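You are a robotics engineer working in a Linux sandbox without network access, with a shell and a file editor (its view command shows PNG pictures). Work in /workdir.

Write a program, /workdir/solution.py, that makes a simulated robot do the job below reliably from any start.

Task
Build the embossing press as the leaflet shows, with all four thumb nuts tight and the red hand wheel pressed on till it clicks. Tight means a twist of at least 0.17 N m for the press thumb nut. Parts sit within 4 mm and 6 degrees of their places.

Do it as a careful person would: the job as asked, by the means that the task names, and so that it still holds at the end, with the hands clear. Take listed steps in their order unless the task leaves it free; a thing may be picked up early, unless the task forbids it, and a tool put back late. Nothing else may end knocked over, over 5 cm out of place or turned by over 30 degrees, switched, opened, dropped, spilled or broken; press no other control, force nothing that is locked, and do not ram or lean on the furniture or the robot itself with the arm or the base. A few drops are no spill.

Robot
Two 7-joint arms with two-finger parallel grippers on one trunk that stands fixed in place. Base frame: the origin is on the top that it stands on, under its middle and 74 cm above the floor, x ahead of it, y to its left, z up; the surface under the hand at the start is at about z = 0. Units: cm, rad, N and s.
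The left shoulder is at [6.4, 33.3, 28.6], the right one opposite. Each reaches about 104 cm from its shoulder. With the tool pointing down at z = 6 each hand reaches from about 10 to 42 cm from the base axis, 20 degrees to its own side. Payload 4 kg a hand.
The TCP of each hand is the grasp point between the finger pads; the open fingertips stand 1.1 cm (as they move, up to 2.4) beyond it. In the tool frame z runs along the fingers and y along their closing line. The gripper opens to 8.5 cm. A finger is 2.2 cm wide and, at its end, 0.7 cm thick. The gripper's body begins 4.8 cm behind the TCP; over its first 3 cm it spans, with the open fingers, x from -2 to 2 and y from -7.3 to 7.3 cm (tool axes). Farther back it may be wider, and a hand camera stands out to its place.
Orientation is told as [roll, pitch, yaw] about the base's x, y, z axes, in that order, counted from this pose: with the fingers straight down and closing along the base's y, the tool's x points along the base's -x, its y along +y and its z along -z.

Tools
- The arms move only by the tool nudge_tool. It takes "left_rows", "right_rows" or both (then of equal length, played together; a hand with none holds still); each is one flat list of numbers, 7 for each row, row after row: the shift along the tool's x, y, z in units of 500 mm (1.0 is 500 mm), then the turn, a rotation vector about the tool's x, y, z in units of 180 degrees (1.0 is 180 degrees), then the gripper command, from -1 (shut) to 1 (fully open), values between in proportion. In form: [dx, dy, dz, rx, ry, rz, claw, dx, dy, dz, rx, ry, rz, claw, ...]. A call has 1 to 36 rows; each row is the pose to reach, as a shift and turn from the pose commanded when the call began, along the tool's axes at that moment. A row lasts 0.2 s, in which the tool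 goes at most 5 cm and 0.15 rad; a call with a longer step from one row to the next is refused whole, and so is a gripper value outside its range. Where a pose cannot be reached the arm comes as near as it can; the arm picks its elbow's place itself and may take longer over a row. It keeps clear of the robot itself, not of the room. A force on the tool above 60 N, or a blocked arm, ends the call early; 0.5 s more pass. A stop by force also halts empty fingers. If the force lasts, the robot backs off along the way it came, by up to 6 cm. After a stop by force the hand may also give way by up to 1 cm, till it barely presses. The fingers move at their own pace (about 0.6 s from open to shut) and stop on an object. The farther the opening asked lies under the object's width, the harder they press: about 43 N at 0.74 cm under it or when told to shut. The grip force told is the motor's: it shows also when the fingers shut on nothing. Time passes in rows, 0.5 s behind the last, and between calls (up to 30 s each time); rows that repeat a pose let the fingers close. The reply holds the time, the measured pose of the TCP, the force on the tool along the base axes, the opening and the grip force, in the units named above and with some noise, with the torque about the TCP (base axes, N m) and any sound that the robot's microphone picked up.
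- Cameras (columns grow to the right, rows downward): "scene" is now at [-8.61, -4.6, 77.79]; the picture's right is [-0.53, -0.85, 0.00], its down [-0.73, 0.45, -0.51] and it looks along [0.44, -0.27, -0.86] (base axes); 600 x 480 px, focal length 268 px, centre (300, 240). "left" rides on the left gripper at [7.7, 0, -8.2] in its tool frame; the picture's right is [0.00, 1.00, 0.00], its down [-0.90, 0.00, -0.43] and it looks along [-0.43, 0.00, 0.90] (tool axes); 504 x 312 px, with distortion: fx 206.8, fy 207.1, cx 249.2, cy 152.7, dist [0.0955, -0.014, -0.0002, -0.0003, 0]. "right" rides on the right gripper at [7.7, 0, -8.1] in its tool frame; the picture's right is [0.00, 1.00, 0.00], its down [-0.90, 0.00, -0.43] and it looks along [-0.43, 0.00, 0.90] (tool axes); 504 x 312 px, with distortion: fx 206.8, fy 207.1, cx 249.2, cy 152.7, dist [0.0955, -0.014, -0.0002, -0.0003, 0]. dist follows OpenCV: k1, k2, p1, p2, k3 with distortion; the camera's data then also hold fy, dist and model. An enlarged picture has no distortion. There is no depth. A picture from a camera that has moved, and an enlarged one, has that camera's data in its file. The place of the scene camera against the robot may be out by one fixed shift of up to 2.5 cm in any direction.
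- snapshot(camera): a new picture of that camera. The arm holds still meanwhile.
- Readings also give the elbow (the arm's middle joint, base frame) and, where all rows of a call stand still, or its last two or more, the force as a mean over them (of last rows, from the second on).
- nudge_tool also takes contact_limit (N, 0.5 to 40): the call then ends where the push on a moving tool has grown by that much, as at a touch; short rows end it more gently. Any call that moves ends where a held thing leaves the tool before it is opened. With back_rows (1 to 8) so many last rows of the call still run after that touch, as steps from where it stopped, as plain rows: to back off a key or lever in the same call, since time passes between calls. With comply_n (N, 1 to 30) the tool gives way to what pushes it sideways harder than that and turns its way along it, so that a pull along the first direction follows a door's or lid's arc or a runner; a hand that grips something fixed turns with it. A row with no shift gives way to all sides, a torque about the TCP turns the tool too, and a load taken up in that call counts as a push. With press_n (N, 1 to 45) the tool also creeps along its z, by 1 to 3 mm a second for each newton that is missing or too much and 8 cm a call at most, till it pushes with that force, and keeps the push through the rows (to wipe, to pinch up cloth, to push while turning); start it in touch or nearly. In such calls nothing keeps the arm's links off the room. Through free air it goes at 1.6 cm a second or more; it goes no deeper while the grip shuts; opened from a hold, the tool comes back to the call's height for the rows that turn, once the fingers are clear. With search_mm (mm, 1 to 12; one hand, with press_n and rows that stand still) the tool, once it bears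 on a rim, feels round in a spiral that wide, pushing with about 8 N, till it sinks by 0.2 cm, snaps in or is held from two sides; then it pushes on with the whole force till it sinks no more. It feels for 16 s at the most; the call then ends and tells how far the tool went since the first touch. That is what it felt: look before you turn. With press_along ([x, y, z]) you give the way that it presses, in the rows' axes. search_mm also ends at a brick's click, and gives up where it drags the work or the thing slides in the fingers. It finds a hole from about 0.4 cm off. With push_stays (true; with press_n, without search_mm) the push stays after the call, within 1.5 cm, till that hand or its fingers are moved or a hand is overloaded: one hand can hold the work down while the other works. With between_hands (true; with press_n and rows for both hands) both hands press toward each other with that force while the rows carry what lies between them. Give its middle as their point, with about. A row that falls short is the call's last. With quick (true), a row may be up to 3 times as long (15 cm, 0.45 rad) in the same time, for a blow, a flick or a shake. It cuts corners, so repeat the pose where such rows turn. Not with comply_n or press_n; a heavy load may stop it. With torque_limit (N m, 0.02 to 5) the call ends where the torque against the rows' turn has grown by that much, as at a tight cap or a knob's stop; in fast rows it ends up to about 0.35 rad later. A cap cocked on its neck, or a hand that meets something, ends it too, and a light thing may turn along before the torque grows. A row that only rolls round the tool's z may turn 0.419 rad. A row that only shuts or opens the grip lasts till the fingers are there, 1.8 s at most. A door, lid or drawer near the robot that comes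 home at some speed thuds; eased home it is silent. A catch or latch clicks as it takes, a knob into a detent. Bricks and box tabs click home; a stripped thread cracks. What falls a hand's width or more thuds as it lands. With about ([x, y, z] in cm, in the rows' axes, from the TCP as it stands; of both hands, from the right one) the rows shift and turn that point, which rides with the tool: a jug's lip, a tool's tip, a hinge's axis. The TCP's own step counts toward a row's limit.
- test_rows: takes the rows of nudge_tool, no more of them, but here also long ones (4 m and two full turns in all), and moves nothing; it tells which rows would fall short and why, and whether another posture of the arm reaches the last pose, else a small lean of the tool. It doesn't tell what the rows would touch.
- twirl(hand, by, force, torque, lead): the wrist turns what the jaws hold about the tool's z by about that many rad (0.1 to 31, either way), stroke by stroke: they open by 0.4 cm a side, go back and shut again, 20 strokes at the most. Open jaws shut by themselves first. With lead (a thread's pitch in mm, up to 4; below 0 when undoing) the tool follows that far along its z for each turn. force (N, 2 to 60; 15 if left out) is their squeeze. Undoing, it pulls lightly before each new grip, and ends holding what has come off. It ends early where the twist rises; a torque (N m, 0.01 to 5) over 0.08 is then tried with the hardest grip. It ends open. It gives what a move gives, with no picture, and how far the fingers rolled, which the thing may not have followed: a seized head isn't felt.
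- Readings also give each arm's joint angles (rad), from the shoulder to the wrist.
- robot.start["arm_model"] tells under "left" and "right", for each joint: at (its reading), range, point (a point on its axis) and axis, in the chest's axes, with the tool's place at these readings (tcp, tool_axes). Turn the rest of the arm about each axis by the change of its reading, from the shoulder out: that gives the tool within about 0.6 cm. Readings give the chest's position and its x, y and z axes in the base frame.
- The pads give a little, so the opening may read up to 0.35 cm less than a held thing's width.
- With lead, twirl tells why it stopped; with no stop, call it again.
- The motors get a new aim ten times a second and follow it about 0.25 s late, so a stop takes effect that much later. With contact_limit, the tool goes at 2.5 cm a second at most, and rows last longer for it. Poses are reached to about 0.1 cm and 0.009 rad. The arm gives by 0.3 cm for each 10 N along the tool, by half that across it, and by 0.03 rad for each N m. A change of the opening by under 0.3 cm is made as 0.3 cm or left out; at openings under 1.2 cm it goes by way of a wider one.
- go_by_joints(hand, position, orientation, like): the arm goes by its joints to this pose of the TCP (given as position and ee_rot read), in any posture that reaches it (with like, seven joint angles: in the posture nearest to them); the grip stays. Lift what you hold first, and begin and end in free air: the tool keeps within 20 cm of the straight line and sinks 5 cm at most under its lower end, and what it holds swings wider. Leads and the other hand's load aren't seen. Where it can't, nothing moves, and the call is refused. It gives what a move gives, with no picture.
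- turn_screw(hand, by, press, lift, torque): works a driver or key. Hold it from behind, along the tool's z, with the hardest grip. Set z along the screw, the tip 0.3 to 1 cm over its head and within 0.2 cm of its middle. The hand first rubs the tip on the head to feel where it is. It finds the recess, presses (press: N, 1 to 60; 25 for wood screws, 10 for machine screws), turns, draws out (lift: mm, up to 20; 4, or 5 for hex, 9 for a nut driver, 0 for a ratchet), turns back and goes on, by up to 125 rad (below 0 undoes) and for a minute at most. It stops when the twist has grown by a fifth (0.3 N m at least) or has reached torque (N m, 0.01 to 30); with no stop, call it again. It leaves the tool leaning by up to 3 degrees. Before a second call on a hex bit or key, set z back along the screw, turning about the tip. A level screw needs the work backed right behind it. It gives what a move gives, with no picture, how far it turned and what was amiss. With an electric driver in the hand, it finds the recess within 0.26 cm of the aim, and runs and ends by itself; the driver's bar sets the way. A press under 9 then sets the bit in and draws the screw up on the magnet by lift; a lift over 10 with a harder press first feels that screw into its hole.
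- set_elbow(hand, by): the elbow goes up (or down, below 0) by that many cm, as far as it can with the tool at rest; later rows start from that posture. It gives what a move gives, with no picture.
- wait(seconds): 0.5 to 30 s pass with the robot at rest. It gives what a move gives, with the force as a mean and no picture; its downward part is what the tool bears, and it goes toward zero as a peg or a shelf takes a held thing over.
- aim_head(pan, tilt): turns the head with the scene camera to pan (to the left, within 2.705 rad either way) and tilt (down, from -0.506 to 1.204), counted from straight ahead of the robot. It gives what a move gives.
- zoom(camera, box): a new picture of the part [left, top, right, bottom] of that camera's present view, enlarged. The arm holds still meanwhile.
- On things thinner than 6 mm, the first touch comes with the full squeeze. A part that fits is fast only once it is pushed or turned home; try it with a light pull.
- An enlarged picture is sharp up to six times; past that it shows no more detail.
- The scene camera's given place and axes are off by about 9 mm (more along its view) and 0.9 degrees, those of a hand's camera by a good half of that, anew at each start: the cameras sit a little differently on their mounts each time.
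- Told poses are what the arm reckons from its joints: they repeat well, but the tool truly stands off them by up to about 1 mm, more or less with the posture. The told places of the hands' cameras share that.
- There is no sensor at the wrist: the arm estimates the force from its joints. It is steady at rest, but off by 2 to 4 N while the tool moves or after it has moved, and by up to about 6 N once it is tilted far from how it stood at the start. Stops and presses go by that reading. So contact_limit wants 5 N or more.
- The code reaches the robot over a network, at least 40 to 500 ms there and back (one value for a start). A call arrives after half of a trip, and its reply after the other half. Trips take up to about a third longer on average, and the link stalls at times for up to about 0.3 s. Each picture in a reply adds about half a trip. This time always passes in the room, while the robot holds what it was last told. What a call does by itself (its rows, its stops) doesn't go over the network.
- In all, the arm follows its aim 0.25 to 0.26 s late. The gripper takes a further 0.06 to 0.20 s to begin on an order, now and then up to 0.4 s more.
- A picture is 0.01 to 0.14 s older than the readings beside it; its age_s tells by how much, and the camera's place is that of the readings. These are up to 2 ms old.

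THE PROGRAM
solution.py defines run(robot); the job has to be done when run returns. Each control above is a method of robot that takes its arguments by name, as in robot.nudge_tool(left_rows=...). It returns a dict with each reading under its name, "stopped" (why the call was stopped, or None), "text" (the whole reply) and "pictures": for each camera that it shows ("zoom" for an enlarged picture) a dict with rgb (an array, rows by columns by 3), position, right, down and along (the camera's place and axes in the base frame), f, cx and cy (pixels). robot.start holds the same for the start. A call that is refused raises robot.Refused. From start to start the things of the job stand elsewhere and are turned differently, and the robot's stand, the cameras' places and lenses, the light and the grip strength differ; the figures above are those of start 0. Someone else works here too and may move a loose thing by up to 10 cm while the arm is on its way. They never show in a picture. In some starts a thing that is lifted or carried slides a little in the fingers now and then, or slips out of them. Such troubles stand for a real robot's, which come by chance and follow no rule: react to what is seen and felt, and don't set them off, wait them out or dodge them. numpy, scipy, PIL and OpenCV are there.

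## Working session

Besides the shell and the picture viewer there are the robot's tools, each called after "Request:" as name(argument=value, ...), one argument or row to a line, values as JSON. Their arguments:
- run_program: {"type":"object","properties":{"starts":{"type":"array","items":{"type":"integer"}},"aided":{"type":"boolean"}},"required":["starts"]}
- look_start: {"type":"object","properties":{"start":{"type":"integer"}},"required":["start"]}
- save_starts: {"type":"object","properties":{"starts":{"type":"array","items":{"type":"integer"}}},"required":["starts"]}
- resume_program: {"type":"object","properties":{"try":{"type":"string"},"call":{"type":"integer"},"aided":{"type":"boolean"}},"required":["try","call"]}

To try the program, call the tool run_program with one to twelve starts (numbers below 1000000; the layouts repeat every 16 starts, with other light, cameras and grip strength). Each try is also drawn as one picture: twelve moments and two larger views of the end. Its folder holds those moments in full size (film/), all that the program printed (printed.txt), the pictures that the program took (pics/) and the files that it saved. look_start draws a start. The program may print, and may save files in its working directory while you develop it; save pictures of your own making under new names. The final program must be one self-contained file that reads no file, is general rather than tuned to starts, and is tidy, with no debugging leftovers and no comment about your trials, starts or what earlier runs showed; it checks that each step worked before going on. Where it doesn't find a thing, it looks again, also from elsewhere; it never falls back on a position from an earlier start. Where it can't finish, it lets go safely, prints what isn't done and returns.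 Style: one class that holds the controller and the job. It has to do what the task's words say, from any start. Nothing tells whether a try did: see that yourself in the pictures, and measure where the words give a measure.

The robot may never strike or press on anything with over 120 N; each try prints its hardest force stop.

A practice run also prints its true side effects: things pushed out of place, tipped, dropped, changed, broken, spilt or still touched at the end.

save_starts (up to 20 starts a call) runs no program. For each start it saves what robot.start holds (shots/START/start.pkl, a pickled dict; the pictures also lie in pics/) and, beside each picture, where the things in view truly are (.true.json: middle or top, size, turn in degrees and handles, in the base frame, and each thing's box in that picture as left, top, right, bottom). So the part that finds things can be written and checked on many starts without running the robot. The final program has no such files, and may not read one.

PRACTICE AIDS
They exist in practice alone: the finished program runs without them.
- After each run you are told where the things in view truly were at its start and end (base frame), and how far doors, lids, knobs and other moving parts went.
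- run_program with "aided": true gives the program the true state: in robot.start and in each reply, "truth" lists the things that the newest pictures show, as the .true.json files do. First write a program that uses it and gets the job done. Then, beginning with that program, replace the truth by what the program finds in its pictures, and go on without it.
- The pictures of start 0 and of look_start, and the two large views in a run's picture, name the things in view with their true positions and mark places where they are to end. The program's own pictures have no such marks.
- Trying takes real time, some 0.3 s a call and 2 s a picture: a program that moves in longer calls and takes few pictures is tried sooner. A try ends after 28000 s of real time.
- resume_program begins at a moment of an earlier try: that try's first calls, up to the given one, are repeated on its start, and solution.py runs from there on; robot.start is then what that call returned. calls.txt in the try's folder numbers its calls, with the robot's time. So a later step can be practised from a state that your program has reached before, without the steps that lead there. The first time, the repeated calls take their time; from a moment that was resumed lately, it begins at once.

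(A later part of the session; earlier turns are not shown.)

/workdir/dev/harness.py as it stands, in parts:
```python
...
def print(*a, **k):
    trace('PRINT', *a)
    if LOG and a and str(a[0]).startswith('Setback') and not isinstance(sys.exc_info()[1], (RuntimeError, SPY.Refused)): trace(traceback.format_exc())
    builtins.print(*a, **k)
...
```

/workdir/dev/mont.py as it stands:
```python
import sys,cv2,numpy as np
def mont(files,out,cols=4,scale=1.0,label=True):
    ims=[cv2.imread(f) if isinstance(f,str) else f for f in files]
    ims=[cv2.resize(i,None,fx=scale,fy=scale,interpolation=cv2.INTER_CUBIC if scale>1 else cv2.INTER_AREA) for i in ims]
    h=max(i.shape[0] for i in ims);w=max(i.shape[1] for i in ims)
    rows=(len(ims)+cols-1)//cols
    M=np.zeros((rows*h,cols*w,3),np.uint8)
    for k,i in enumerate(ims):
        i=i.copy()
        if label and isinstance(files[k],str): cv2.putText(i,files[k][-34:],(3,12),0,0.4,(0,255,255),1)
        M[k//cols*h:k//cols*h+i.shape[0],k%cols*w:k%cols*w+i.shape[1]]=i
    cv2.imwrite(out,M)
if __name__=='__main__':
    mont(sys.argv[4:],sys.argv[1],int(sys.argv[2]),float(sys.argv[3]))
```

Request:
run_program(
  starts=[97,98,99,100,101,102,103,104,105,106,107,108],
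)

```text
start 97: the program ran to its end; ended at 1698 s after 480 calls; force stops 0; side effects: none; picture: runs/038_start97/film.png
truly, at the start (base frame, cm): embossing press base middle [24.5, -36.4, 6.3], turned 22.0 degrees; teal side frame middle [21.6, -72.8, 5.0], turned 91.0 degrees; orange pressure block middle [18.9, -59.8, 1.7], turned 91.0 degrees; teal side frame middle [21.5, -67.3, 5.0], turned 91.0 degrees; orange pressure block middle [24.4, -59.7, 1.7], turned 91.0 degrees; steel roller middle [31.0, -65.1, 2.4], turned 107.0 degrees; black drive roller middle [38.5, -64.9, 2.4], turned -99.0 degrees; white press bed middle [28.9, -16.5, 1.9], turned 89.0 degrees; brass star die middle [34.5, -9.3, 1.6], turned 89.0 degrees; teal top plate middle [14.9, -13.0, 2.1], turned 89.0 degrees; press thumb nut middle [13.6, -1.7, 1.3], turned 89.0 degrees; press thumb nut middle [19.4, -1.8, 1.3], turned 89.0 degrees; press thumb nut middle [25.2, -1.9, 1.3], turned 89.0 degrees; press thumb nut middle [31.0, -1.9, 1.3], turned 89.0 degrees; red hand wheel middle [26.0, -8.5, 1.7], turned 89.0 degrees; press bed tray middle [24.5, -9.7, 0.8], turned 89.0 degrees
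truly, at the end (base frame, cm): embossing press base middle [35.4, -38.4, 6.3], turned -101.0 degrees; teal side frame middle [34.7, -42.4, 5.8], turned 79.0 degrees; orange pressure block middle [34.7, -42.4, 9.0], turned 79.0 degrees; teal side frame middle [36.3, -34.3, 5.8], turned 79.0 degrees; steel roller middle [35.4, -38.4, 3.3], turned -11.0 degrees; white press bed middle [35.6, -38.3, 5.3], turned -101.0 degrees; brass star die middle [30.6, -37.4, 5.5], turned 79.0 degrees; teal top plate middle [35.4, -38.3, 11.6], turned 79.0 degrees; press thumb nut middle [38.8, -34.8, 11.6], turned -6.0 degrees; press thumb nut middle [32.1, -41.9, 11.6], turned -37.0 degrees; press thumb nut middle [37.2, -42.9, 11.6], turned -9.0 degrees; press thumb nut middle [33.7, -33.8, 11.6], turned 24.0 degrees; red hand wheel middle [34.2, -44.8, 7.3], turned 169.0 degrees; press roller tray middle [30.0, -65.1, 0.9], turned 91.0 degrees; press bed tray middle [24.5, -9.7, 0.8], turned 89.0 degrees; iron type holder middle [6.0, -64.0, 1.1], turned 90.0 degrees
The press is built.

start 98: the program ran to its end; ended at 1681 s after 490 calls; force stops 0; side effects: none; picture: runs/038_start98/film.png
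truly, at the start (base frame, cm): embossing press base middle [27.7, -37.7, 6.3], turned -103.0 degrees; teal side frame middle [19.3, -70.4, 5.0], turned 87.0 degrees; orange pressure block middle [17.6, -57.3, 1.7], turned 87.0 degrees; teal side frame middle [19.6, -64.9, 5.0], turned 87.0 degrees; orange pressure block middle [23.1, -57.6, 1.7], turned 87.0 degrees; steel roller middle [29.2, -63.5, 2.4], turned 102.0 degrees; black drive roller middle [36.7, -63.8, 2.4], turned -103.0 degrees; white press bed middle [33.4, -16.0, 1.9], turned 87.0 degrees; brass star die middle [39.2, -8.9, 1.6], turned 87.0 degrees; teal top plate middle [19.5, -12.1, 2.1], turned 87.0 degrees; press thumb nut middle [18.5, -0.7, 1.3], turned 87.0 degrees; press thumb nut middle [24.3, -1.0, 1.3], turned 87.0 degrees; press thumb nut middle [30.1, -1.2, 1.3], turned 87.0 degrees; press thumb nut middle [35.9, -1.5, 1.3], turned 87.0 degrees; red hand wheel middle [30.7, -7.9, 1.7], turned 87.0 degrees; press bed tray middle [29.2, -9.0, 0.8], turned 87.0 degrees
truly, at the end (base frame, cm): embossing press base middle [35.7, -38.6, 6.3], turned -101.0 degrees; teal side frame middle [34.9, -42.7, 5.8], turned 79.0 degrees; orange pressure block middle [34.9, -42.6, 9.0], turned 79.0 degrees; teal side frame middle [36.4, -34.5, 5.8], turned 79.0 degrees; steel roller middle [35.6, -38.6, 3.3], turned -11.0 degrees; white press bed middle [35.6, -38.5, 5.3], turned -101.0 degrees; brass star die middle [30.6, -37.6, 5.5], turned 79.0 degrees; teal top plate middle [35.7, -38.6, 11.6], turned 80.0 degrees; press thumb nut middle [39.0, -35.1, 11.6], turned 2.0 degrees; press thumb nut middle [32.4, -42.2, 11.6], turned -10.0 degrees; press thumb nut middle [37.5, -43.1, 11.6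], turned 8.0 degrees; press thumb nut middle [33.9, -34.1, 11.6], turned 18.0 degrees; red hand wheel middle [34.5, -45.0, 7.3], turned 169.0 degrees; press roller tray middle [28.2, -63.4, 0.9], turned 87.0 degrees; press bed tray middle [29.2, -9.0, 0.8], turned 87.0 degrees; iron type holder middle [6.0, -64.0, 1.1], turned 90.0 degrees
The press is built.

start 99: the program ran to its end; ended at 1702 s after 501 calls; force stops 0; side effects: none; picture: runs/038_start99/film.png
truly, at the start (base frame, cm): embossing press base middle [26.6, -41.2, 6.3], turned 107.0 degrees; teal side frame middle [21.6, -72.5, 5.0], turned 90.0 degrees; orange pressure block middle [19.0, -59.5, 1.7], turned 90.0 degrees; teal side frame middle [21.5, -67.0, 5.0], turned 90.0 degrees; orange pressure block middle [24.5, -59.5, 1.7], turned 90.0 degrees; steel roller middle [31.0, -65.0, 2.4], turned 106.0 degrees; black drive roller middle [38.5, -64.8, 2.4], turned -100.0 degrees; white press bed middle [32.7, -21.9, 1.9], turned 91.0 degrees; brass star die middle [38.0, -14.5, 1.6], turned 91.0 degrees; teal top plate middle [18.6, -18.9, 2.1], turned 91.0 degrees; press thumb nut middle [16.9, -7.7, 1.3], turned 91.0 degrees; press thumb nut middle [22.7, -7.5, 1.3], turned 91.0 degrees; press thumb nut middle [28.5, -7.4, 1.3], turned 91.0 degrees; press thumb nut middle [34.3, -7.3, 1.3], turned 91.0 degrees; red hand wheel middle [29.5, -14.0, 1.7], turned 91.0 degrees; iron type holder middle [6.0, -64.0, 1.1], turned 90.0 degrees
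truly, at the end (base frame, cm): embossing press base middle [35.5, -41.1, 6.3], turned -105.0 degrees; teal side frame middle [34.3, -45.0, 5.8], turned 74.0 degrees; orange pressure block middle [34.4, -45.0, 9.0], turned 74.0 degrees; teal side frame middle [36.5, -37.2, 5.8], turned 75.0 degrees; steel roller middle [35.5, -41.1, 3.3], turned 165.0 degrees; white press bed middle [35.5, -41.1, 5.3], turned -105.0 degrees; brass star die middle [30.6, -39.7, 5.5], turned 74.0 degrees; teal top plate middle [35.4, -41.1, 11.6], turned 75.0 degrees; press thumb nut middle [39.1, -37.8, 11.6], turned -42.0 degrees; press thumb nut middle [31.9, -44.4, 11.6], turned -22.0 degrees; press thumb nut middle [36.9, -45.7, 11.6], turned 3.0 degrees; press thumb nut middle [34.1, -36.5, 11.6], turned 28.0 degrees; red hand wheel middle [33.7, -47.5, 7.3], turned 164.0 degrees; press roller tray middle [30.0, -65.0, 0.9], turned 90.0 degrees; press bed tray middle [28.0, -15.2, 0.8], turned 91.0 degrees; iron type holder middle [6.0, -64.0, 1.1], turned 90.0 degrees
The press is built.

start 100: the program ran to its end; ended at 1699 s after 495 calls; force stops 0; side effects: none; picture: runs/038_start100/film.png
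truly, at the start (base frame, cm): embossing press base middle [43.8, 25.0, 6.3], turned 83.0 degrees; teal side frame middle [12.5, 5.1, 5.0], turned 42.0 degrees; orange pressure block middle [20.5, 15.6, 1.7], turned 42.0 degrees; teal side frame middle [16.6, 8.7, 5.0], turned 42.0 degrees; orange pressure block middle [24.2, 11.5, 1.7], turned 42.0 degrees; steel roller middle [24.4, 3.0, 2.4], turned 57.0 degrees; black drive roller middle [29.4, -2.6, 2.4], turned -148.0 degrees; white press bed middle [61.3, 37.9, 1.9], turned 47.0 degrees; brass star die middle [70.3, 39.5, 1.6], turned 47.0 degrees; teal top plate middle [53.2, 49.8, 2.1], turned 47.0 degrees; press thumb nut middle [59.8, 59.1, 1.3], turned 47.0 degrees; press thumb nut middle [64.1, 55.2, 1.3], turned 47.0 degrees; press thumb nut middle [68.3, 51.2, 1.3], turned 47.0 degrees; press thumb nut middle [72.6, 47.3, 1.3], turned 47.0 degrees; red hand wheel middle [64.5, 45.8, 1.7], turned 47.0 degrees; roller handle middle [43.9, 56.6, 2.5], turned 45.0 degrees
truly, at the end (base frame, cm): embossing press base middle [43.8, 24.9, 6.3], turned 82.0 degrees; teal side frame middle [44.3, 29.0, 5.8], turned 82.0 degrees; orange pressure block middle [44.3, 29.0, 9.0], turned 83.0 degrees; teal side frame middle [43.2, 20.8, 5.8], turned 82.0 degrees; orange pressure block middle [43.2, 20.8, 9.0], turned 83.0 degrees; steel roller middle [43.8, 25.0, 3.3], turned 172.0 degrees; black drive roller middle [43.9, 25.9, 7.3], turned -8.0 degrees; white press bed middle [43.7, 24.9, 5.3], turned 83.0 degrees; brass star die middle [48.8, 24.2, 5.5], turned -97.0 degrees; teal top plate middle [43.8, 25.0, 11.6], turned 82.0 degrees; press thumb nut middle [40.7, 21.2, 11.6], turned -18.0 degrees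; press thumb nut middle [41.8, 29.3, 11.6], turned -2.0 degrees; press thumb nut middle [46.9, 28.6, 11.6], turned 5.0 degrees; press thumb nut middle [45.9, 20.5, 11.6], turned -28.0 degrees; red hand wheel middle [44.6, 31.4, 7.3], turned 173.0 degrees; roller handle middle [43.9, 56.6, 2.5], turned 45.0 degrees
Setback: the jaws missed the block.
Setback: the block is not where it was.
The press is built.

start 101: the program ran to its end; ended at 1645 s after 486 calls; force stops 0; side effects: none; picture: runs/038_start101/film.png
truly, at the start (base frame, cm): embossing press base middle [23.4, -39.9, 6.3], turned -55.0 degrees; teal side frame middle [21.9, -73.3, 5.0], turned 88.0 degrees; orange pressure block middle [19.9, -60.2, 1.7], turned 88.0 degrees; teal side frame middle [22.1, -67.8, 5.0], turned 88.0 degrees; orange pressure block middle [25.4, -60.4, 1.7], turned 88.0 degrees; steel roller middle [31.7, -66.2, 2.4], turned 103.0 degrees; black drive roller middle [39.2, -66.4, 2.4], turned -102.0 degrees; white press bed middle [29.7, -17.6, 1.9], turned 89.0 degrees; brass star die middle [35.3, -10.4, 1.6], turned 89.0 degrees; teal top plate middle [15.7, -14.2, 2.1], turned 89.0 degrees; press thumb nut middle [14.4, -2.9, 1.3], turned 89.0 degrees; press thumb nut middle [20.2, -2.9, 1.3], turned 89.0 degrees; press thumb nut middle [26.0, -3.0, 1.3], turned 89.0 degrees; press thumb nut middle [31.8, -3.1, 1.3], turned 89.0 degrees; red hand wheel middle [26.8, -9.6, 1.7], turned 89.0 degrees; press roller tray middle [30.7, -66.2, 0.9], turned 88.0 degrees
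truly, at the end (base frame, cm): embossing press base middle [34.5, -42.7, 6.3], turned -109.0 degrees; teal side frame middle [33.2, -46.6, 5.8], turned 71.0 degrees; orange pressure block middle [33.2, -46.6, 9.0], turned 71.0 degrees; teal side frame middle [35.8, -38.8, 5.8], turned 72.0 degrees; steel roller middle [34.4, -42.8, 3.3], turned -18.0 degrees; white press bed middle [34.4, -42.7, 5.3], turned -108.0 degrees; brass star die middle [29.6, -41.1, 5.5], turned 72.0 degrees; teal top plate middle [34.4, -42.7, 11.6], turned 71.0 degrees; press thumb nut middle [38.3, -39.7, 11.6], turned -10.0 degrees; press thumb nut middle [30.7, -45.8, 11.6], turned -14.0 degrees; press thumb nut middle [35.6, -47.4, 11.6], turned -5.0 degrees; press thumb nut middle [33.3, -38.0, 11.6], turned 7.0 degrees; red hand wheel middle [32.4, -49.0, 7.3], turned 161.0 degrees; press roller tray middle [30.7, -66.2, 0.9], turned 88.0 degrees; iron type holder middle [6.0, -64.0, 1.1], turned 90.0 degrees; press bed tray middle [25.3, -10.8, 0.8], turned 89.0 degrees
The press is built.

start 102: the program ran to its end; ended at 1796 s after 515 calls; force stops 0; side effects: none; picture: runs/038_start102/film.png
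truly, at the start (base frame, cm): embossing press base middle [27.0, -36.4, 6.3], turned -101.0 degrees; teal side frame middle [22.6, -73.3, 5.0], turned 93.0 degrees; orange pressure block middle [19.5, -60.5, 1.7], turned 93.0 degrees; teal side frame middle [22.4, -67.8, 5.0], turned 93.0 degrees; orange pressure block middle [25.0, -60.2, 1.7], turned 93.0 degrees; steel roller middle [31.8, -65.4, 2.4], turned 108.0 degrees; black drive roller middle [39.3, -65.0, 2.4], turned -97.0 degrees; white press bed middle [33.5, -19.2, 1.9], turned 96.0 degrees; brass star die middle [38.2, -11.4, 1.6], turned 96.0 degrees; teal top plate middle [19.2, -17.3, 2.1], turned 96.0 degrees; press thumb nut middle [16.6, -6.2, 1.3], turned 96.0 degrees; press thumb nut middle [22.4, -5.7, 1.3], turned 96.0 degrees; press thumb nut middle [28.1, -5.1, 1.3], turned 96.0 degrees; press thumb nut middle [33.9, -4.5, 1.3], turned 96.0 degrees; red hand wheel middle [29.7, -11.6, 1.7], turned 96.0 degrees; press roller tray middle [30.8, -65.4, 0.9], turned 93.0 degrees
truly, at the end (base frame, cm): embossing press base middle [36.0, -36.3, 6.3], turned -96.0 degrees; teal side frame middle [35.5, -40.4, 5.8], turned 84.0 degrees; orange pressure block middle [35.5, -40.4, 9.0], turned 83.0 degrees; teal side frame middle [36.4, -32.2, 5.8], turned 84.0 degrees; steel roller middle [36.0, -36.2, 3.3], turned 174.0 degrees; white press bed middle [35.8, -36.2, 5.3], turned -96.0 degrees; brass star die middle [30.7, -35.7, 5.5], turned 84.0 degrees; teal top plate middle [36.0, -36.3, 11.6], turned 83.0 degrees; press thumb nut middle [39.0, -32.5, 11.6], turned 4.0 degrees; press thumb nut middle [33.0, -40.1, 11.6], turned 7.0 degrees; press thumb nut middle [38.1, -40.7, 11.6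], turned 8.0 degrees; press thumb nut middle [33.9, -32.0, 11.6], turned 37.0 degrees; red hand wheel middle [35.2, -42.8, 7.3], turned 173.0 degrees; press bed tray middle [28.3, -12.9, 0.8], turned 96.0 degrees; press roller tray middle [30.8, -65.4, 0.9], turned 93.0 degrees; iron type holder middle [6.0, -64.0, 1.1], turned 90.0 degrees
The press is built.

start 103: the program ran to its end; ended at 1643 s after 490 calls; force stops 0; side effects: none; picture: runs/038_start103/film.png
truly, at the start (base frame, cm): embossing press base middle [25.4, -37.3, 6.3], turned 154.0 degrees; teal side frame middle [19.9, -70.3, 5.0], turned 90.0 degrees; orange pressure block middle [17.5, -57.3, 1.7], turned 90.0 degrees; teal side frame middle [19.9, -64.8, 5.0], turned 90.0 degrees; orange pressure block middle [23.0, -57.3, 1.7], turned 90.0 degrees; steel roller middle [29.4, -62.8, 2.4], turned 105.0 degrees; black drive roller middle [36.9, -62.8, 2.4], turned -100.0 degrees; white press bed middle [34.4, -16.4, 1.9], turned 89.0 degrees; brass star die middle [40.1, -9.2, 1.6], turned 89.0 degrees; teal top plate middle [20.5, -12.7, 2.1], turned 89.0 degrees; press thumb nut middle [19.3, -1.4, 1.3], turned 89.0 degrees; press thumb nut middle [25.1, -1.6, 1.3], turned 89.0 degrees; press thumb nut middle [30.9, -1.7, 1.3], turned 89.0 degrees; press thumb nut middle [36.7, -1.8, 1.3], turned 89.0 degrees; red hand wheel middle [31.6, -8.3, 1.7], turned 89.0 degrees; iron type holder middle [6.0, -64.0, 1.1], turned 90.0 degrees
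truly, at the end (base frame, cm): embossing press base middle [35.4, -38.9, 6.3], turned -102.0 degrees; teal side frame middle [34.5, -42.9, 5.8], turned 78.0 degrees; orange pressure block middle [34.4, -42.9, 9.0], turned 78.0 degrees; teal side frame middle [36.2, -34.9, 5.8], turned 78.0 degrees; steel roller middle [35.3, -38.8, 3.3], turned -12.0 degrees; white press bed middle [35.1, -38.8, 5.3], turned -102.0 degrees; brass star die middle [30.2, -37.8, 5.5], turned 78.0 degrees; teal top plate middle [35.4, -38.9, 11.6], turned 79.0 degrees; press thumb nut middle [38.8, -35.4, 11.6], turned -20.0 degrees; press thumb nut middle [32.0, -42.4, 11.6], turned -10.0 degrees; press thumb nut middle [37.0, -43.5, 11.6], turned -11.0 degrees; press thumb nut middle [33.7, -34.4, 11.6], turned 16.0 degrees; red hand wheel middle [33.9, -45.3, 7.3], turned 168.0 degrees; press roller tray middle [28.4, -62.8, 0.9], turned 90.0 degrees; press bed tray middle [30.1, -9.5, 0.8], turned 89.0 degrees; iron type holder middle [6.0, -64.0, 1.1], turned 90.0 degrees
Setback: the jaws missed the block.
The press is built.

start 104: the program ran to its end; ended at 1765 s after 513 calls; force stops 0; side effects: none; picture: runs/038_start104/film.png
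truly, at the start (base frame, cm): embossing press base middle [29.4, -38.7, 6.3], turned -132.0 degrees; teal side frame middle [20.5, -70.3, 5.0], turned 88.0 degrees; orange pressure block middle [18.3, -57.2, 1.7], turned 88.0 degrees; teal side frame middle [20.6, -64.8, 5.0], turned 88.0 degrees; orange pressure block middle [23.8, -57.4, 1.7], turned 88.0 degrees; steel roller middle [30.2, -63.1, 2.4], turned 104.0 degrees; black drive roller middle [37.7, -63.2, 2.4], turned -101.0 degrees; white press bed middle [35.4, -19.4, 1.9], turned 90.0 degrees; brass star die middle [40.9, -12.1, 1.6], turned 90.0 degrees; teal top plate middle [21.4, -16.2, 2.1], turned 90.0 degrees; press thumb nut middle [19.8, -4.9, 1.3], turned 90.0 degrees; press thumb nut middle [25.6, -4.9, 1.3], turned 90.0 degrees; press thumb nut middle [31.4, -4.8, 1.3], turned 90.0 degrees; press thumb nut middle [37.2, -4.8, 1.3], turned 90.0 degrees; red hand wheel middle [32.4, -11.4, 1.7], turned 90.0 degrees; press roller tray middle [29.2, -63.0, 0.9], turned 88.0 degrees
truly, at the end (base frame, cm): embossing press base middle [35.3, -39.7, 6.3], turned -103.0 degrees; teal side frame middle [34.3, -43.7, 5.8], turned 77.0 degrees; orange pressure block middle [34.4, -43.7, 9.0], turned 77.0 degrees; teal side frame middle [36.2, -35.7, 5.8], turned 77.0 degrees; steel roller middle [35.3, -39.7, 3.3], turned -13.0 degrees; white press bed middle [35.3, -39.7, 5.3], turned -103.0 degrees; brass star die middle [30.4, -38.5, 5.5], turned 76.0 degrees; teal top plate middle [35.3, -39.7, 11.6], turned 77.0 degrees; press thumb nut middle [38.8, -36.3, 11.6], turned -11.0 degrees; press thumb nut middle [31.8, -43.1, 11.6], turned -10.0 degrees; press thumb nut middle [33.7, -35.1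, 11.6], turned 24.0 degrees; press thumb nut middle [36.9, -44.3, 11.6], turned -14.0 degrees; red hand wheel middle [33.8, -46.1, 7.3], turned 167.0 degrees; press roller tray middle [29.1, -63.0, 0.9], turned 88.0 degrees; press bed tray middle [30.9, -12.6, 0.8], turned 90.0 degrees; iron type holder middle [6.0, -64.0, 1.1], turned 90.0 degrees
The press is built.

start 105: the program ran to its end; ended at 1759 s after 528 calls; force stops 0; side effects: none; picture: runs/038_start105/film.png
truly, at the start (base frame, cm): embossing press base middle [20.5, -39.2, 6.3], turned -14.0 degrees; teal side frame middle [19.6, -70.8, 5.0], turned 92.0 degrees; orange pressure block middle [16.6, -57.9, 1.7], turned 92.0 degrees; teal side frame middle [19.4, -65.3, 5.0], turned 92.0 degrees; orange pressure block middle [22.1, -57.7, 1.7], turned 92.0 degrees; steel roller middle [28.8, -62.9, 2.4], turned 108.0 degrees; black drive roller middle [36.3, -62.6, 2.4], turned -98.0 degrees; white press bed middle [33.8, -19.1, 1.9], turned 98.0 degrees; brass star die middle [38.3, -11.2, 1.6], turned 98.0 degrees; teal top plate middle [19.5, -17.7, 2.1], turned 98.0 degrees; press thumb nut middle [16.5, -6.7, 1.3], turned 98.0 degrees; press thumb nut middle [22.2, -5.9, 1.3], turned 98.0 degrees; press thumb nut middle [28.0, -5.2, 1.3], turned 98.0 degrees; press thumb nut middle [33.7, -4.4, 1.3], turned 98.0 degrees; red hand wheel middle [29.8, -11.6, 1.7], turned 98.0 degrees; press roller tray middle [27.8, -63.0, 0.9], turned 92.0 degrees
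truly, at the end (base frame, cm): embossing press base middle [35.7, -39.0, 6.3], turned -101.0 degrees; teal side frame middle [34.9, -43.0, 5.8], turned 79.0 degrees; orange pressure block middle [34.9, -43.0, 9.0], turned 79.0 degrees; teal side frame middle [36.5, -34.9, 5.8], turned 79.0 degrees; steel roller middle [35.8, -39.0, 3.3], turned 169.0 degrees; white press bed middle [35.8, -39.0, 5.3], turned -101.0 degrees; brass star die middle [30.8, -38.0, 5.5], turned 79.0 degrees; teal top plate middle [35.7, -38.9, 11.6], turned 79.0 degrees; press thumb nut middle [39.0, -35.5, 11.6], turned -14.0 degrees; press thumb nut middle [32.3, -42.5, 11.6], turned 1.0 degrees; press thumb nut middle [33.9, -34.4, 11.6], turned 35.0 degrees; press thumb nut middle [37.4, -43.5, 11.6], turned 8.0 degrees; red hand wheel middle [34.4, -45.4, 7.3], turned 169.0 degrees; press roller tray middle [27.9, -63.0, 0.9], turned 92.0 degrees; press bed tray middle [28.4, -13.0, 0.8], turned 98.0 degrees; iron type holder middle [6.0, -64.0, 1.1], turned 90.0 degrees
Setback: the top plate slipped out of the fingers.
The press is built.

start 106: the program ran to its end; ended at 1989 s after 587 calls; force stops 0; side effects: none; picture: runs/038_start106/film.png
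truly, at the start (base frame, cm): embossing press base middle [19.7, -40.4, 6.3], turned 0.0 degrees; teal side frame middle [21.5, -73.9, 5.0], turned 86.0 degrees; orange pressure block middle [19.8, -60.8, 1.7], turned 86.0 degrees; teal side frame middle [21.8, -68.4, 5.0], turned 86.0 degrees; orange pressure block middle [25.3, -61.1, 1.7], turned 86.0 degrees; steel roller middle [31.4, -67.0, 2.4], turned 102.0 degrees; black drive roller middle [38.9, -67.4, 2.4], turned -103.0 degrees; white press bed middle [31.5, -20.6, 1.9], turned 85.0 degrees; brass star die middle [37.6, -13.8, 1.6], turned 85.0 degrees; teal top plate middle [17.8, -16.1, 2.1], turned 85.0 degrees; press thumb nut middle [17.3, -4.7, 1.3], turned 85.0 degrees; press thumb nut middle [23.1, -5.2, 1.3], turned 85.0 degrees; press thumb nut middle [28.9, -5.7, 1.3], turned 85.0 degrees; press thumb nut middle [34.7, -6.2, 1.3], turned 85.0 degrees; red hand wheel middle [29.2, -12.4, 1.7], turned 85.0 degrees; press roller tray middle [30.4, -67.0, 0.9], turned 86.0 degrees
truly, at the end (base frame, cm): embossing press base middle [34.9, -42.6, 6.3], turned -107.0 degrees; teal side frame middle [33.6, -46.6, 5.8], turned 73.0 degrees; orange pressure block middle [33.7, -46.6, 9.0], turned 72.0 degrees; teal side frame middle [36.1, -38.7, 5.8], turned 73.0 degrees; steel roller middle [34.9, -42.6, 3.3], turned 163.0 degrees; black drive roller middle [34.6, -43.6, 7.3], turned -17.0 degrees; white press bed middle [34.8, -42.6, 5.3], turned -107.0 degrees; brass star die middle [29.9, -41.1, 5.5], turned 73.0 degrees; teal top plate middle [34.9, -42.7, 11.6], turned 73.0 degrees; press thumb nut middle [38.6, -39.5, 11.6], turned -69.0 degrees; press thumb nut middle [31.2, -45.8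, 11.6], turned -23.0 degrees; press thumb nut middle [36.2, -47.3, 11.6], turned -17.0 degrees; press thumb nut middle [33.6, -38.0, 11.6], turned 19.0 degrees; red hand wheel middle [32.9, -48.9, 7.3], turned 162.0 degrees; press roller tray middle [30.4, -67.0, 0.9], turned 86.0 degrees; press bed tray middle [27.6, -13.4, 0.8], turned 85.0 degrees
Setback: the drive roller did not go in.
The press is built.

start 107: the program ran to its end; ended at 1809 s after 508 calls; force stops 0; side effects: none; picture: runs/038_start107/film.png
truly, at the start (base frame, cm): embossing press base middle [23.9, -36.4, 6.3], turned 126.0 degrees; teal side frame middle [21.1, -73.2, 5.0], turned 88.0 degrees; orange pressure block middle [19.1, -60.1, 1.7], turned 88.0 degrees; teal side frame middle [21.3, -67.7, 5.0], turned 88.0 degrees; orange pressure block middle [24.6, -60.3, 1.7], turned 88.0 degrees; steel roller middle [30.9, -66.1, 2.4], turned 104.0 degrees; black drive roller middle [38.4, -66.2, 2.4], turned -102.0 degrees; white press bed middle [31.3, -18.1, 1.9], turned 92.0 degrees; brass star die middle [36.6, -10.7, 1.6], turned 92.0 degrees; teal top plate middle [17.2, -15.2, 2.1], turned 92.0 degrees; press thumb nut middle [15.4, -4.0, 1.3], turned 92.0 degrees; press thumb nut middle [21.2, -3.8, 1.3], turned 92.0 degrees; press thumb nut middle [27.0, -3.6, 1.3], turned 92.0 degrees; press thumb nut middle [32.8, -3.5, 1.3], turned 92.0 degrees; red hand wheel middle [28.1, -10.2, 1.7], turned 92.0 degrees; press bed tray middle [26.6, -11.5, 0.8], turned 92.0 degrees
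truly, at the end (base frame, cm): embossing press base middle [35.7, -36.2, 6.3], turned -96.0 degrees; teal side frame middle [35.2, -40.3, 5.8], turned 84.0 degrees; orange pressure block middle [35.2, -40.2, 9.0], turned 84.0 degrees; teal side frame middle [36.1, -32.1, 5.8], turned 84.0 degrees; steel roller middle [35.6, -36.1, 3.3], turned -6.0 degrees; white press bed middle [35.7, -36.2, 5.3], turned -96.0 degrees; brass star die middle [30.6, -35.7, 5.5], turned 84.0 degrees; teal top plate middle [35.7, -36.2, 11.6], turned 84.0 degrees; press thumb nut middle [38.7, -32.4, 11.6], turned -9.0 degrees; press thumb nut middle [32.6, -40.0, 11.6], turned -9.0 degrees; press thumb nut middle [37.8, -40.6, 11.6], turned -3.0 degrees; press thumb nut middle [33.5, -31.9, 11.6], turned 38.0 degrees; red hand wheel middle [34.9, -42.7, 7.3], turned 174.0 degrees; press roller tray middle [29.9, -66.0, 0.9], turned 88.0 degrees; press bed tray middle [26.6, -11.5, 0.8], turned 92.0 degrees; iron type holder middle [6.0, -64.0, 1.1], turned 90.0 degrees
The press is built.

start 108: the program ran to its end; ended at 1732 s after 512 calls; force stops 0; side effects: none; picture: runs/038_start108/film.png
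truly, at the start (base frame, cm): embossing press base middle [24.7, -39.9, 6.3], turned 32.0 degrees; teal side frame middle [19.7, -73.7, 5.0], turned 88.0 degrees; orange pressure block middle [17.6, -60.6, 1.7], turned 88.0 degrees; teal side frame middle [19.9, -68.2, 5.0], turned 88.0 degrees; orange pressure block middle [23.1, -60.8, 1.7], turned 88.0 degrees; steel roller middle [29.4, -66.5, 2.4], turned 104.0 degrees; black drive roller middle [36.9, -66.6, 2.4], turned -101.0 degrees; white press bed middle [31.1, -20.7, 1.9], turned 83.0 degrees; brass star die middle [37.5, -14.2, 1.6], turned 83.0 degrees; teal top plate middle [17.6, -15.7, 2.1], turned 83.0 degrees; press thumb nut middle [17.6, -4.3, 1.3], turned 83.0 degrees; press thumb nut middle [23.3, -5.0, 1.3], turned 83.0 degrees; press thumb nut middle [29.1, -5.8, 1.3], turned 83.0 degrees; press thumb nut middle [34.8, -6.5, 1.3], turned 83.0 degrees; red hand wheel middle [29.1, -12.4, 1.7], turned 83.0 degrees; iron type holder middle [6.0, -64.0, 1.1], turned 90.0 degrees
truly, at the end (base frame, cm): embossing press base middle [34.4, -41.7, 6.3], turned -107.0 degrees; teal side frame middle [33.2, -45.7, 5.8], turned 73.0 degrees; orange pressure block middle [33.2, -45.6, 9.0], turned 73.0 degrees; teal side frame middle [35.5, -37.8, 5.8], turned 73.0 degrees; steel roller middle [34.4, -41.8, 3.3], turned 163.0 degrees; white press bed middle [34.5, -41.7, 5.3], turned -107.0 degrees; brass star die middle [29.6, -40.3, 5.5], turned 73.0 degrees; teal top plate middle [34.4, -41.7, 11.6], turned 73.0 degrees; press thumb nut middle [38.1, -38.6, 11.6], turned -22.0 degrees; press thumb nut middle [30.7, -44.9, 11.6], turned -22.0 degrees; press thumb nut middle [35.7, -46.4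, 11.6], turned -16.0 degrees; press thumb nut middle [33.1, -37.1, 11.6], turned 4.0 degrees; red hand wheel middle [32.5, -48.0, 7.3], turned 163.0 degrees; press roller tray middle [28.3, -66.4, 0.9], turned 88.0 degrees; press bed tray middle [27.5, -13.4, 0.8], turned 83.0 degrees; iron type holder middle [6.0, -64.0, 1.1], turned 90.0 degrees
The press is built.
```

```bash
cd /workdir && ls runs/038_start106 runs/038_start106/film && cat runs/038_start106/printed.txt && head -5 runs/038_start106/calls.txt
```

```text
runs/038_start106:
calls.txt
film
film.png
pics
printed.txt
solution.py

runs/038_start106/film:
00_0s.png
01_53s.png
02_98s.png
03_167s.png
04_284s.png
05_400s.png
06_631s.png
07_829s.png
08_1098s.png
09_1359s.png
10_1636s.png
11_1989s.png
Setback: the drive roller did not go in.
The press is built.
1 1.1 s nudge_tool
2 2.2 s nudge_tool
3 6.1 s go_by_joints
4 7.2 s nudge_tool
5 11.1 s go_by_joints
```

View /workdir/runs/038_start106/film.png

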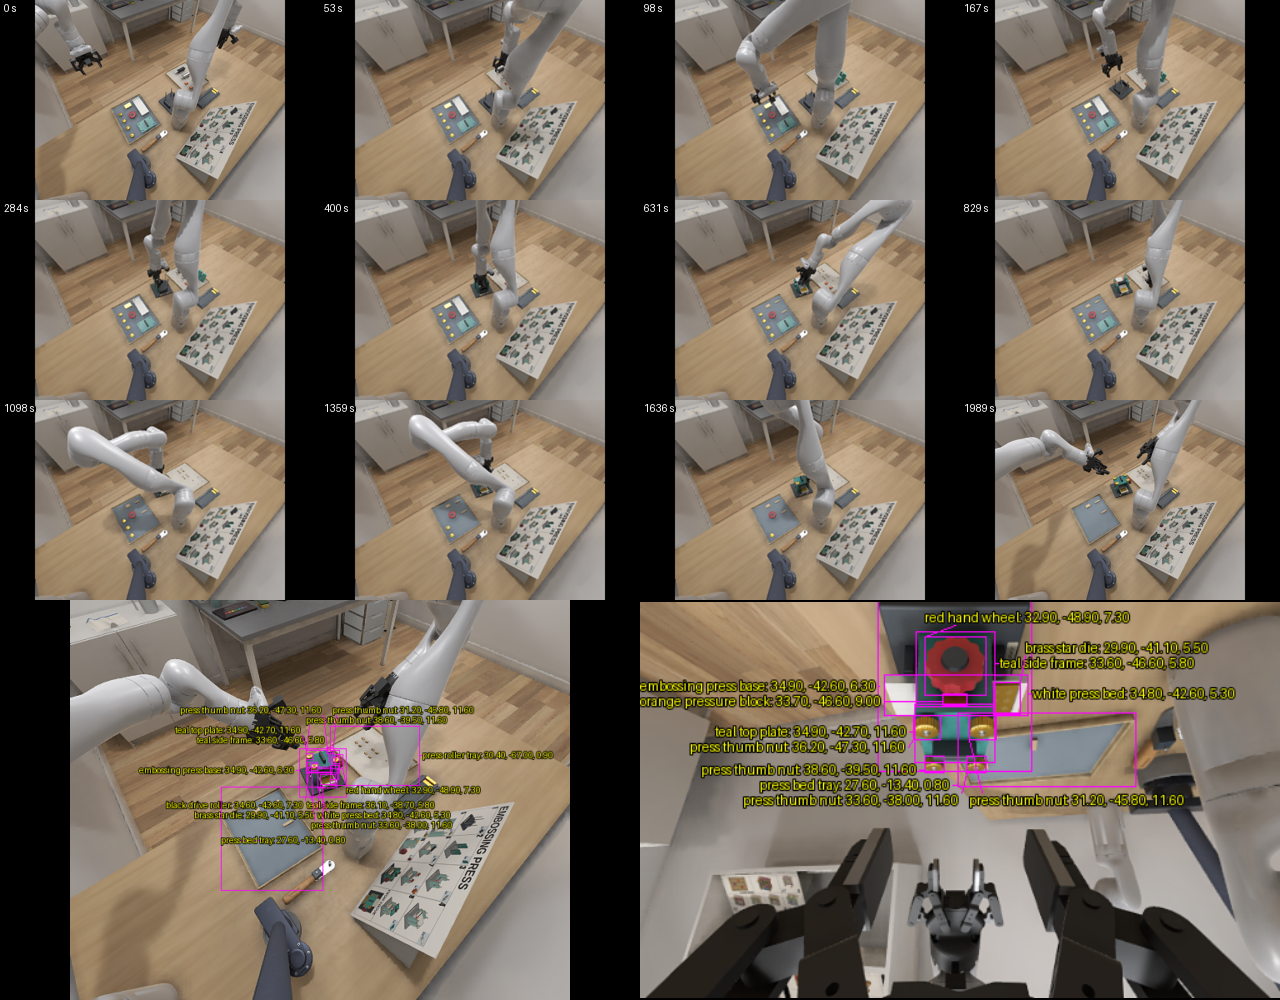

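```bash
cd /workdir && cat > dev/check.py <<'EOF'
import numpy as np,sys
# start: base(x,y,yaw) | frames | blocks | steel | bed | die | top | nuts | wheel   (x,y only; heights checked by eye)
def check(s,base,frames,blocks,steel,bed,die,top,nuts,wheel):
    a=np.radians(base[2]); R=np.array([[np.cos(a),np.sin(a)],[-np.sin(a),np.cos(a)]])
    f=lambda p:(np.array(p,float).reshape(-1,2)-base[:2])@R.T
    e=lambda p,q,ab=False:np.linalg.norm((np.abs(f(p)) if ab else f(p))-q,axis=1).max()*10
    print(s,'mm off: frame %.1f block %.1f steel %.1f bed %.1f die %.1f top %.1f nuts %.1f | wheel at'%(e(frames,(4.1,0),1),e(blocks,(4.1,0),1),e(steel,(0,0)),e(bed,(0,0)),e(die,(0,-5.05)),e(top,(0,0)),e(nuts,(4.1,2.6),1)),f(wheel).round(2)[0])
for l in open(sys.argv[1]):
    s,*g=l.split('|'); check(s,*[np.array(x.split(),float) for x in g])
EOF
cat > dev/t038.txt <<'EOF'
97|35.4 -38.4 -101|34.7 -42.4 36.3 -34.3|34.7 -42.4|35.4 -38.4|35.6 -38.3|30.6 -37.4|35.4 -38.3|38.8 -34.8 32.1 -41.9 37.2 -42.9 33.7 -33.8|34.2 -44.8
98|35.7 -38.6 -101|34.9 -42.7 36.4 -34.5|34.9 -42.6|35.6 -38.6|35.6 -38.5|30.6 -37.6|35.7 -38.6|39.0 -35.1 32.4 -42.2 37.5 -43.1 33.9 -34.1|34.5 -45.0
99|35.5 -41.1 -105|34.3 -45.0 36.5 -37.2|34.4 -45.0|35.5 -41.1|35.5 -41.1|30.6 -39.7|35.4 -41.1|39.1 -37.8 31.9 -44.4 36.9 -45.7 34.1 -36.5|33.7 -47.5
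100|43.8 24.9 82|44.3 29.0 43.2 20.8|44.3 29.0 43.2 20.8|43.8 25.0|43.7 24.9|48.8 24.2|43.8 25.0|40.7 21.2 41.8 29.3 46.9 28.6 45.9 20.5|44.6 31.4
101|34.5 -42.7 -109|33.2 -46.6 35.8 -38.8|33.2 -46.6|34.4 -42.8|34.4 -42.7|29.6 -41.1|34.4 -42.7|38.3 -39.7 30.7 -45.8 35.6 -47.4 33.3 -38.0|32.4 -49.0
102|36.0 -36.3 -96|35.5 -40.4 36.4 -32.2|35.5 -40.4|36.0 -36.2|35.8 -36.2|30.7 -35.7|36.0 -36.3|39.0 -32.5 33.0 -40.1 38.1 -40.7 33.9 -32.0|35.2 -42.8
103|35.4 -38.9 -102|34.5 -42.9 36.2 -34.9|34.4 -42.9|35.3 -38.8|35.1 -38.8|30.2 -37.8|35.4 -38.9|38.8 -35.4 32.0 -42.4 37.0 -43.5 33.7 -34.4|33.9 -45.3
104|35.3 -39.7 -103|34.3 -43.7 36.2 -35.7|34.4 -43.7|35.3 -39.7|35.3 -39.7|30.4 -38.5|35.3 -39.7|38.8 -36.3 31.8 -43.1 33.7 -35.1 36.9 -44.3|33.8 -46.1
105|35.7 -39.0 -101|34.9 -43.0 36.5 -34.9|34.9 -43.0|35.8 -39.0|35.8 -39.0|30.8 -38.0|35.7 -38.9|39.0 -35.5 32.3 -42.5 33.9 -34.4 37.4 -43.5|34.4 -45.4
106|34.9 -42.6 -107|33.6 -46.6 36.1 -38.7|33.7 -46.6|34.9 -42.6|34.8 -42.6|29.9 -41.1|34.9 -42.7|38.6 -39.5 31.2 -45.8 36.2 -47.3 33.6 -38.0|32.9 -48.9
107|35.7 -36.2 -96|35.2 -40.3 36.1 -32.1|35.2 -40.2|35.6 -36.1|35.7 -36.2|30.6 -35.7|35.7 -36.2|38.7 -32.4 32.6 -40.0 37.8 -40.6 33.5 -31.9|34.9 -42.7
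108|34.4 -41.7 -107|33.2 -45.7 35.5 -37.8|33.2 -45.6|34.4 -41.8|34.5 -41.7|29.6 -40.3|34.4 -41.7|38.1 -38.6 30.7 -44.9 35.7 -46.4 33.1 -37.1|32.5 -48.0
EOF
python3 dev/check.py dev/t038.txt; ls runs/038_start106/pics | grep zoom.png | sort -n | tr '\n' ' '; grep -n zoom runs/038_start106/calls.txt | awk '{printf "%s:%s ",$1,$2}' | sed 's/[0-9]*:\([0-9]*:\)/\1/g'
```

```text
97 mm off: frame 1.4 block 0.9 steel 0.0 bed 2.2 die 1.6 top 1.0 nuts 1.1 | wheel at [6.51 0.04]
98 mm off: frame 1.1 block 0.3 steel 1.0 bed 1.4 die 1.5 top 0.0 nuts 0.8 | wheel at [6.51 0.04]
99 mm off: frame 1.5 block 0.7 steel 0.0 bed 0.0 die 1.0 top 1.0 nuts 0.6 | wheel at [ 6.65 -0.08]
100 mm off: frame 0.8 block 0.8 steel 1.0 bed 1.0 die 0.0 top 1.0 nuts 1.0 | wheel at [6.55 0.11]
101 mm off: frame 0.4 block 0.4 steel 1.4 bed 1.0 die 1.3 top 1.0 nuts 0.8 | wheel at [6.64 0.07]
102 mm off: frame 0.7 block 0.7 steel 1.0 bed 2.2 die 2.9 top 0.0 nuts 0.8 | wheel at [ 6.55 -0.12]
103 mm off: frame 0.5 block 1.5 steel 1.4 bed 3.2 die 2.7 top 0.0 nuts 1.0 | wheel at [ 6.57 -0.14]
104 mm off: frame 0.8 block 0.2 steel 0.0 bed 0.0 die 0.7 top 0.0 nuts 0.5 | wheel at [ 6.57 -0.02]
105 mm off: frame 0.8 block 0.3 steel 1.0 bed 1.0 die 0.7 top 1.0 nuts 0.8 | wheel at [ 6.53 -0.05]
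106 mm off: frame 1.3 block 0.8 steel 0.0 bed 1.0 die 1.7 top 1.0 nuts 0.8 | wheel at [ 6.61 -0.07]
107 mm off: frame 0.7 block 1.1 steel 1.4 bed 0.0 die 0.8 top 0.0 nuts 0.9 | wheel at [ 6.55 -0.12]
108 mm off: frame 1.0 block 0.2 steel 1.0 bed 1.0 die 0.8 top 0.0 nuts 0.8 | wheel at [6.58 0.02]
009_zoom.png 013_zoom.png 017_zoom.png 021_zoom.png 025_zoom.png 029_zoom.png 033_zoom.png 036_zoom.png 040_zoom.png 044_zoom.png 048_zoom.png 052_zoom.png 056_zoom.png 060_zoom.png 066_zoom.png 070_zoom.png 075_zoom.png 089_zoom.png 094_zoom.png 108_zoom.png 113_zoom.png 116_zoom.png 120_zoom.png 123_zoom.png 127_zoom.png 130_zoom.png 133_zoom.png 144_zoom.png 154_zoom.png 158_zoom.png 169_zoom.png 177_zoom.png 184_zoom.png 189_zoom.png 199_zoom.png 203_zoom.png 212_zoom.png 217_zoom.png 228_zoom.png 232_zoom.png 239_zoom.png 244_zoom.png 253_zoom.png 258_zoom.png 265_zoom.png 269_zoom.png 280_zoom.png 284_zoom.png 292_zoom.png 299_zoom.png 307_zoom.png 315_zoom.png 334_zoom.png 337_zoom.png 340_zoom.png 351_zoom.png 355_zoom.png 363_zoom.png 367_zoom.png 370_zoom.png 380_zoom.png 384_zoom.png 392_zoom.png 396_zoom.png 406_zoom.png 410_zoom.png 418_zoom.png 422_zoom.png 432_zoom.png 440_zoom.png 444_zoom.png 454_zoom.png 461_zoom.png 465_zoom.png 479_zoom.png 483_zoom.png 493_zoom.png 500_zoom.png 507_zoom.png 511_zoom.png 526_zoom.png 530_zoom.png 542_zoom.png 550_zoom.png 554_zoom.png 568_zoom.png 572_zoom.png 583_zoom.png 591_zoom.png 595_zoom.png 609_zoom.png 613_zoom.png 627_zoom.png 634_zoom.png 7:12.6 10:18.0 13:25.4 16:32.7 19:39.8 22:49.0 25:53.4 28:57.1 31:62.8 34:73.9 37:82.9 40:87.3 43:94.0 46:98.7 50:114.1 53:124.7 57:135.5 68:161.0 72:168.0 84:196.7 88:203.9 91:211.3 94:218.6 97:225.7 100:234.8 103:238.8 106:244.7 115:264.6 124:289.8 128:299.0 137:318.9 144:338.3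 151:349.1 155:358.7 164:377.7 168:382.9 176:402.3 180:422.1 190:447.7 194:453.2 201:462.4 205:472.8 214:492.1 218:498.1 225:507.9 229:517.6 239:538.5 243:543.3 250:558.1 257:582.9 264:608.7 271:632.9 289:687.2 292:692.5 295:702.2 305:728.1 309:733.1 316:746.9 320:754.8 323:768.5 332:787.5 336:792.1 344:806.5 348:816.7 357:836.0 361:840.6 369:855.3 373:865.6 382:885.0 390:905.5 394:916.8 403:936.1 410:946.6 414:951.4 426:1138.7 430:1155.3 439:1175.5 446:1200.7 453:1210.2 457:1215.7 469:1399.4 473:1414.1 484:1436.8 492:1451.2 496:1455.7 508:1638.1 512:1650.8 523:1673.1 531:1687.2 535:1691.3 547:1876.4 551:1898.7 564:1937.5 571:1950.1 
```

```bash
cd /workdir && cp solution.py final_v1.py && cd dev && P=../runs/038_start106/pics && python3 mont.py m.png 3 0.85 $P/280_zoom.png $P/284_zoom.png $P/292_zoom.png $P/299_zoom.png $P/307_zoom.png $P/315_zoom.png $P/351_zoom.png $P/355_zoom.png $P/363_zoom.png && sed -n 240,290p ../runs/038_start106/calls.txt | awk '{printf "%s:%s:%s ",$1,$2,substr($4,1,4)}'
```

```text
240:540.8:nudg 241:541.9:nudg 242:543.1:nudg 243:543.3:zoom 244:544.9:nudg 245:546.1:nudg 246:547.3:nudg 247:550.4:nudg 248:556.6:nudg 249:557.8:nudg 250:558.1:zoom 251:560.3:nudg 252:561.5:nudg 253:562.7:nudg 254:564.1:nudg 255:581.3:nudg 256:582.6:nudg 257:582.9:zoom 258:585.0:nudg 259:586.2:nudg 260:587.4:nudg 261:589.7:nudg 262:607.2:nudg 263:608.3:nudg 264:608.7:zoom 265:610.5:nudg 266:611.7:nudg 267:612.9:nudg 268:614.3:nudg 269:631.4:nudg 270:632.6:nudg 271:632.9:zoom 272:634.5:nudg 273:635.8:nudg 274:637.0:nudg 275:638.3:nudg 276:655.7:nudg 277:656.8:nudg 278:659.8:nudg 279:661.5:nudg 280:667.2:nudg 281:668.6:nudg 282:671.2:nudg 283:672.4:nudg 284:673.6:nudg 285:675.1:nudg 286:677.4:nudg 287:685.8:go_b 288:686.9:nudg 289:687.2:zoom 290:691.0:go_b 
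```

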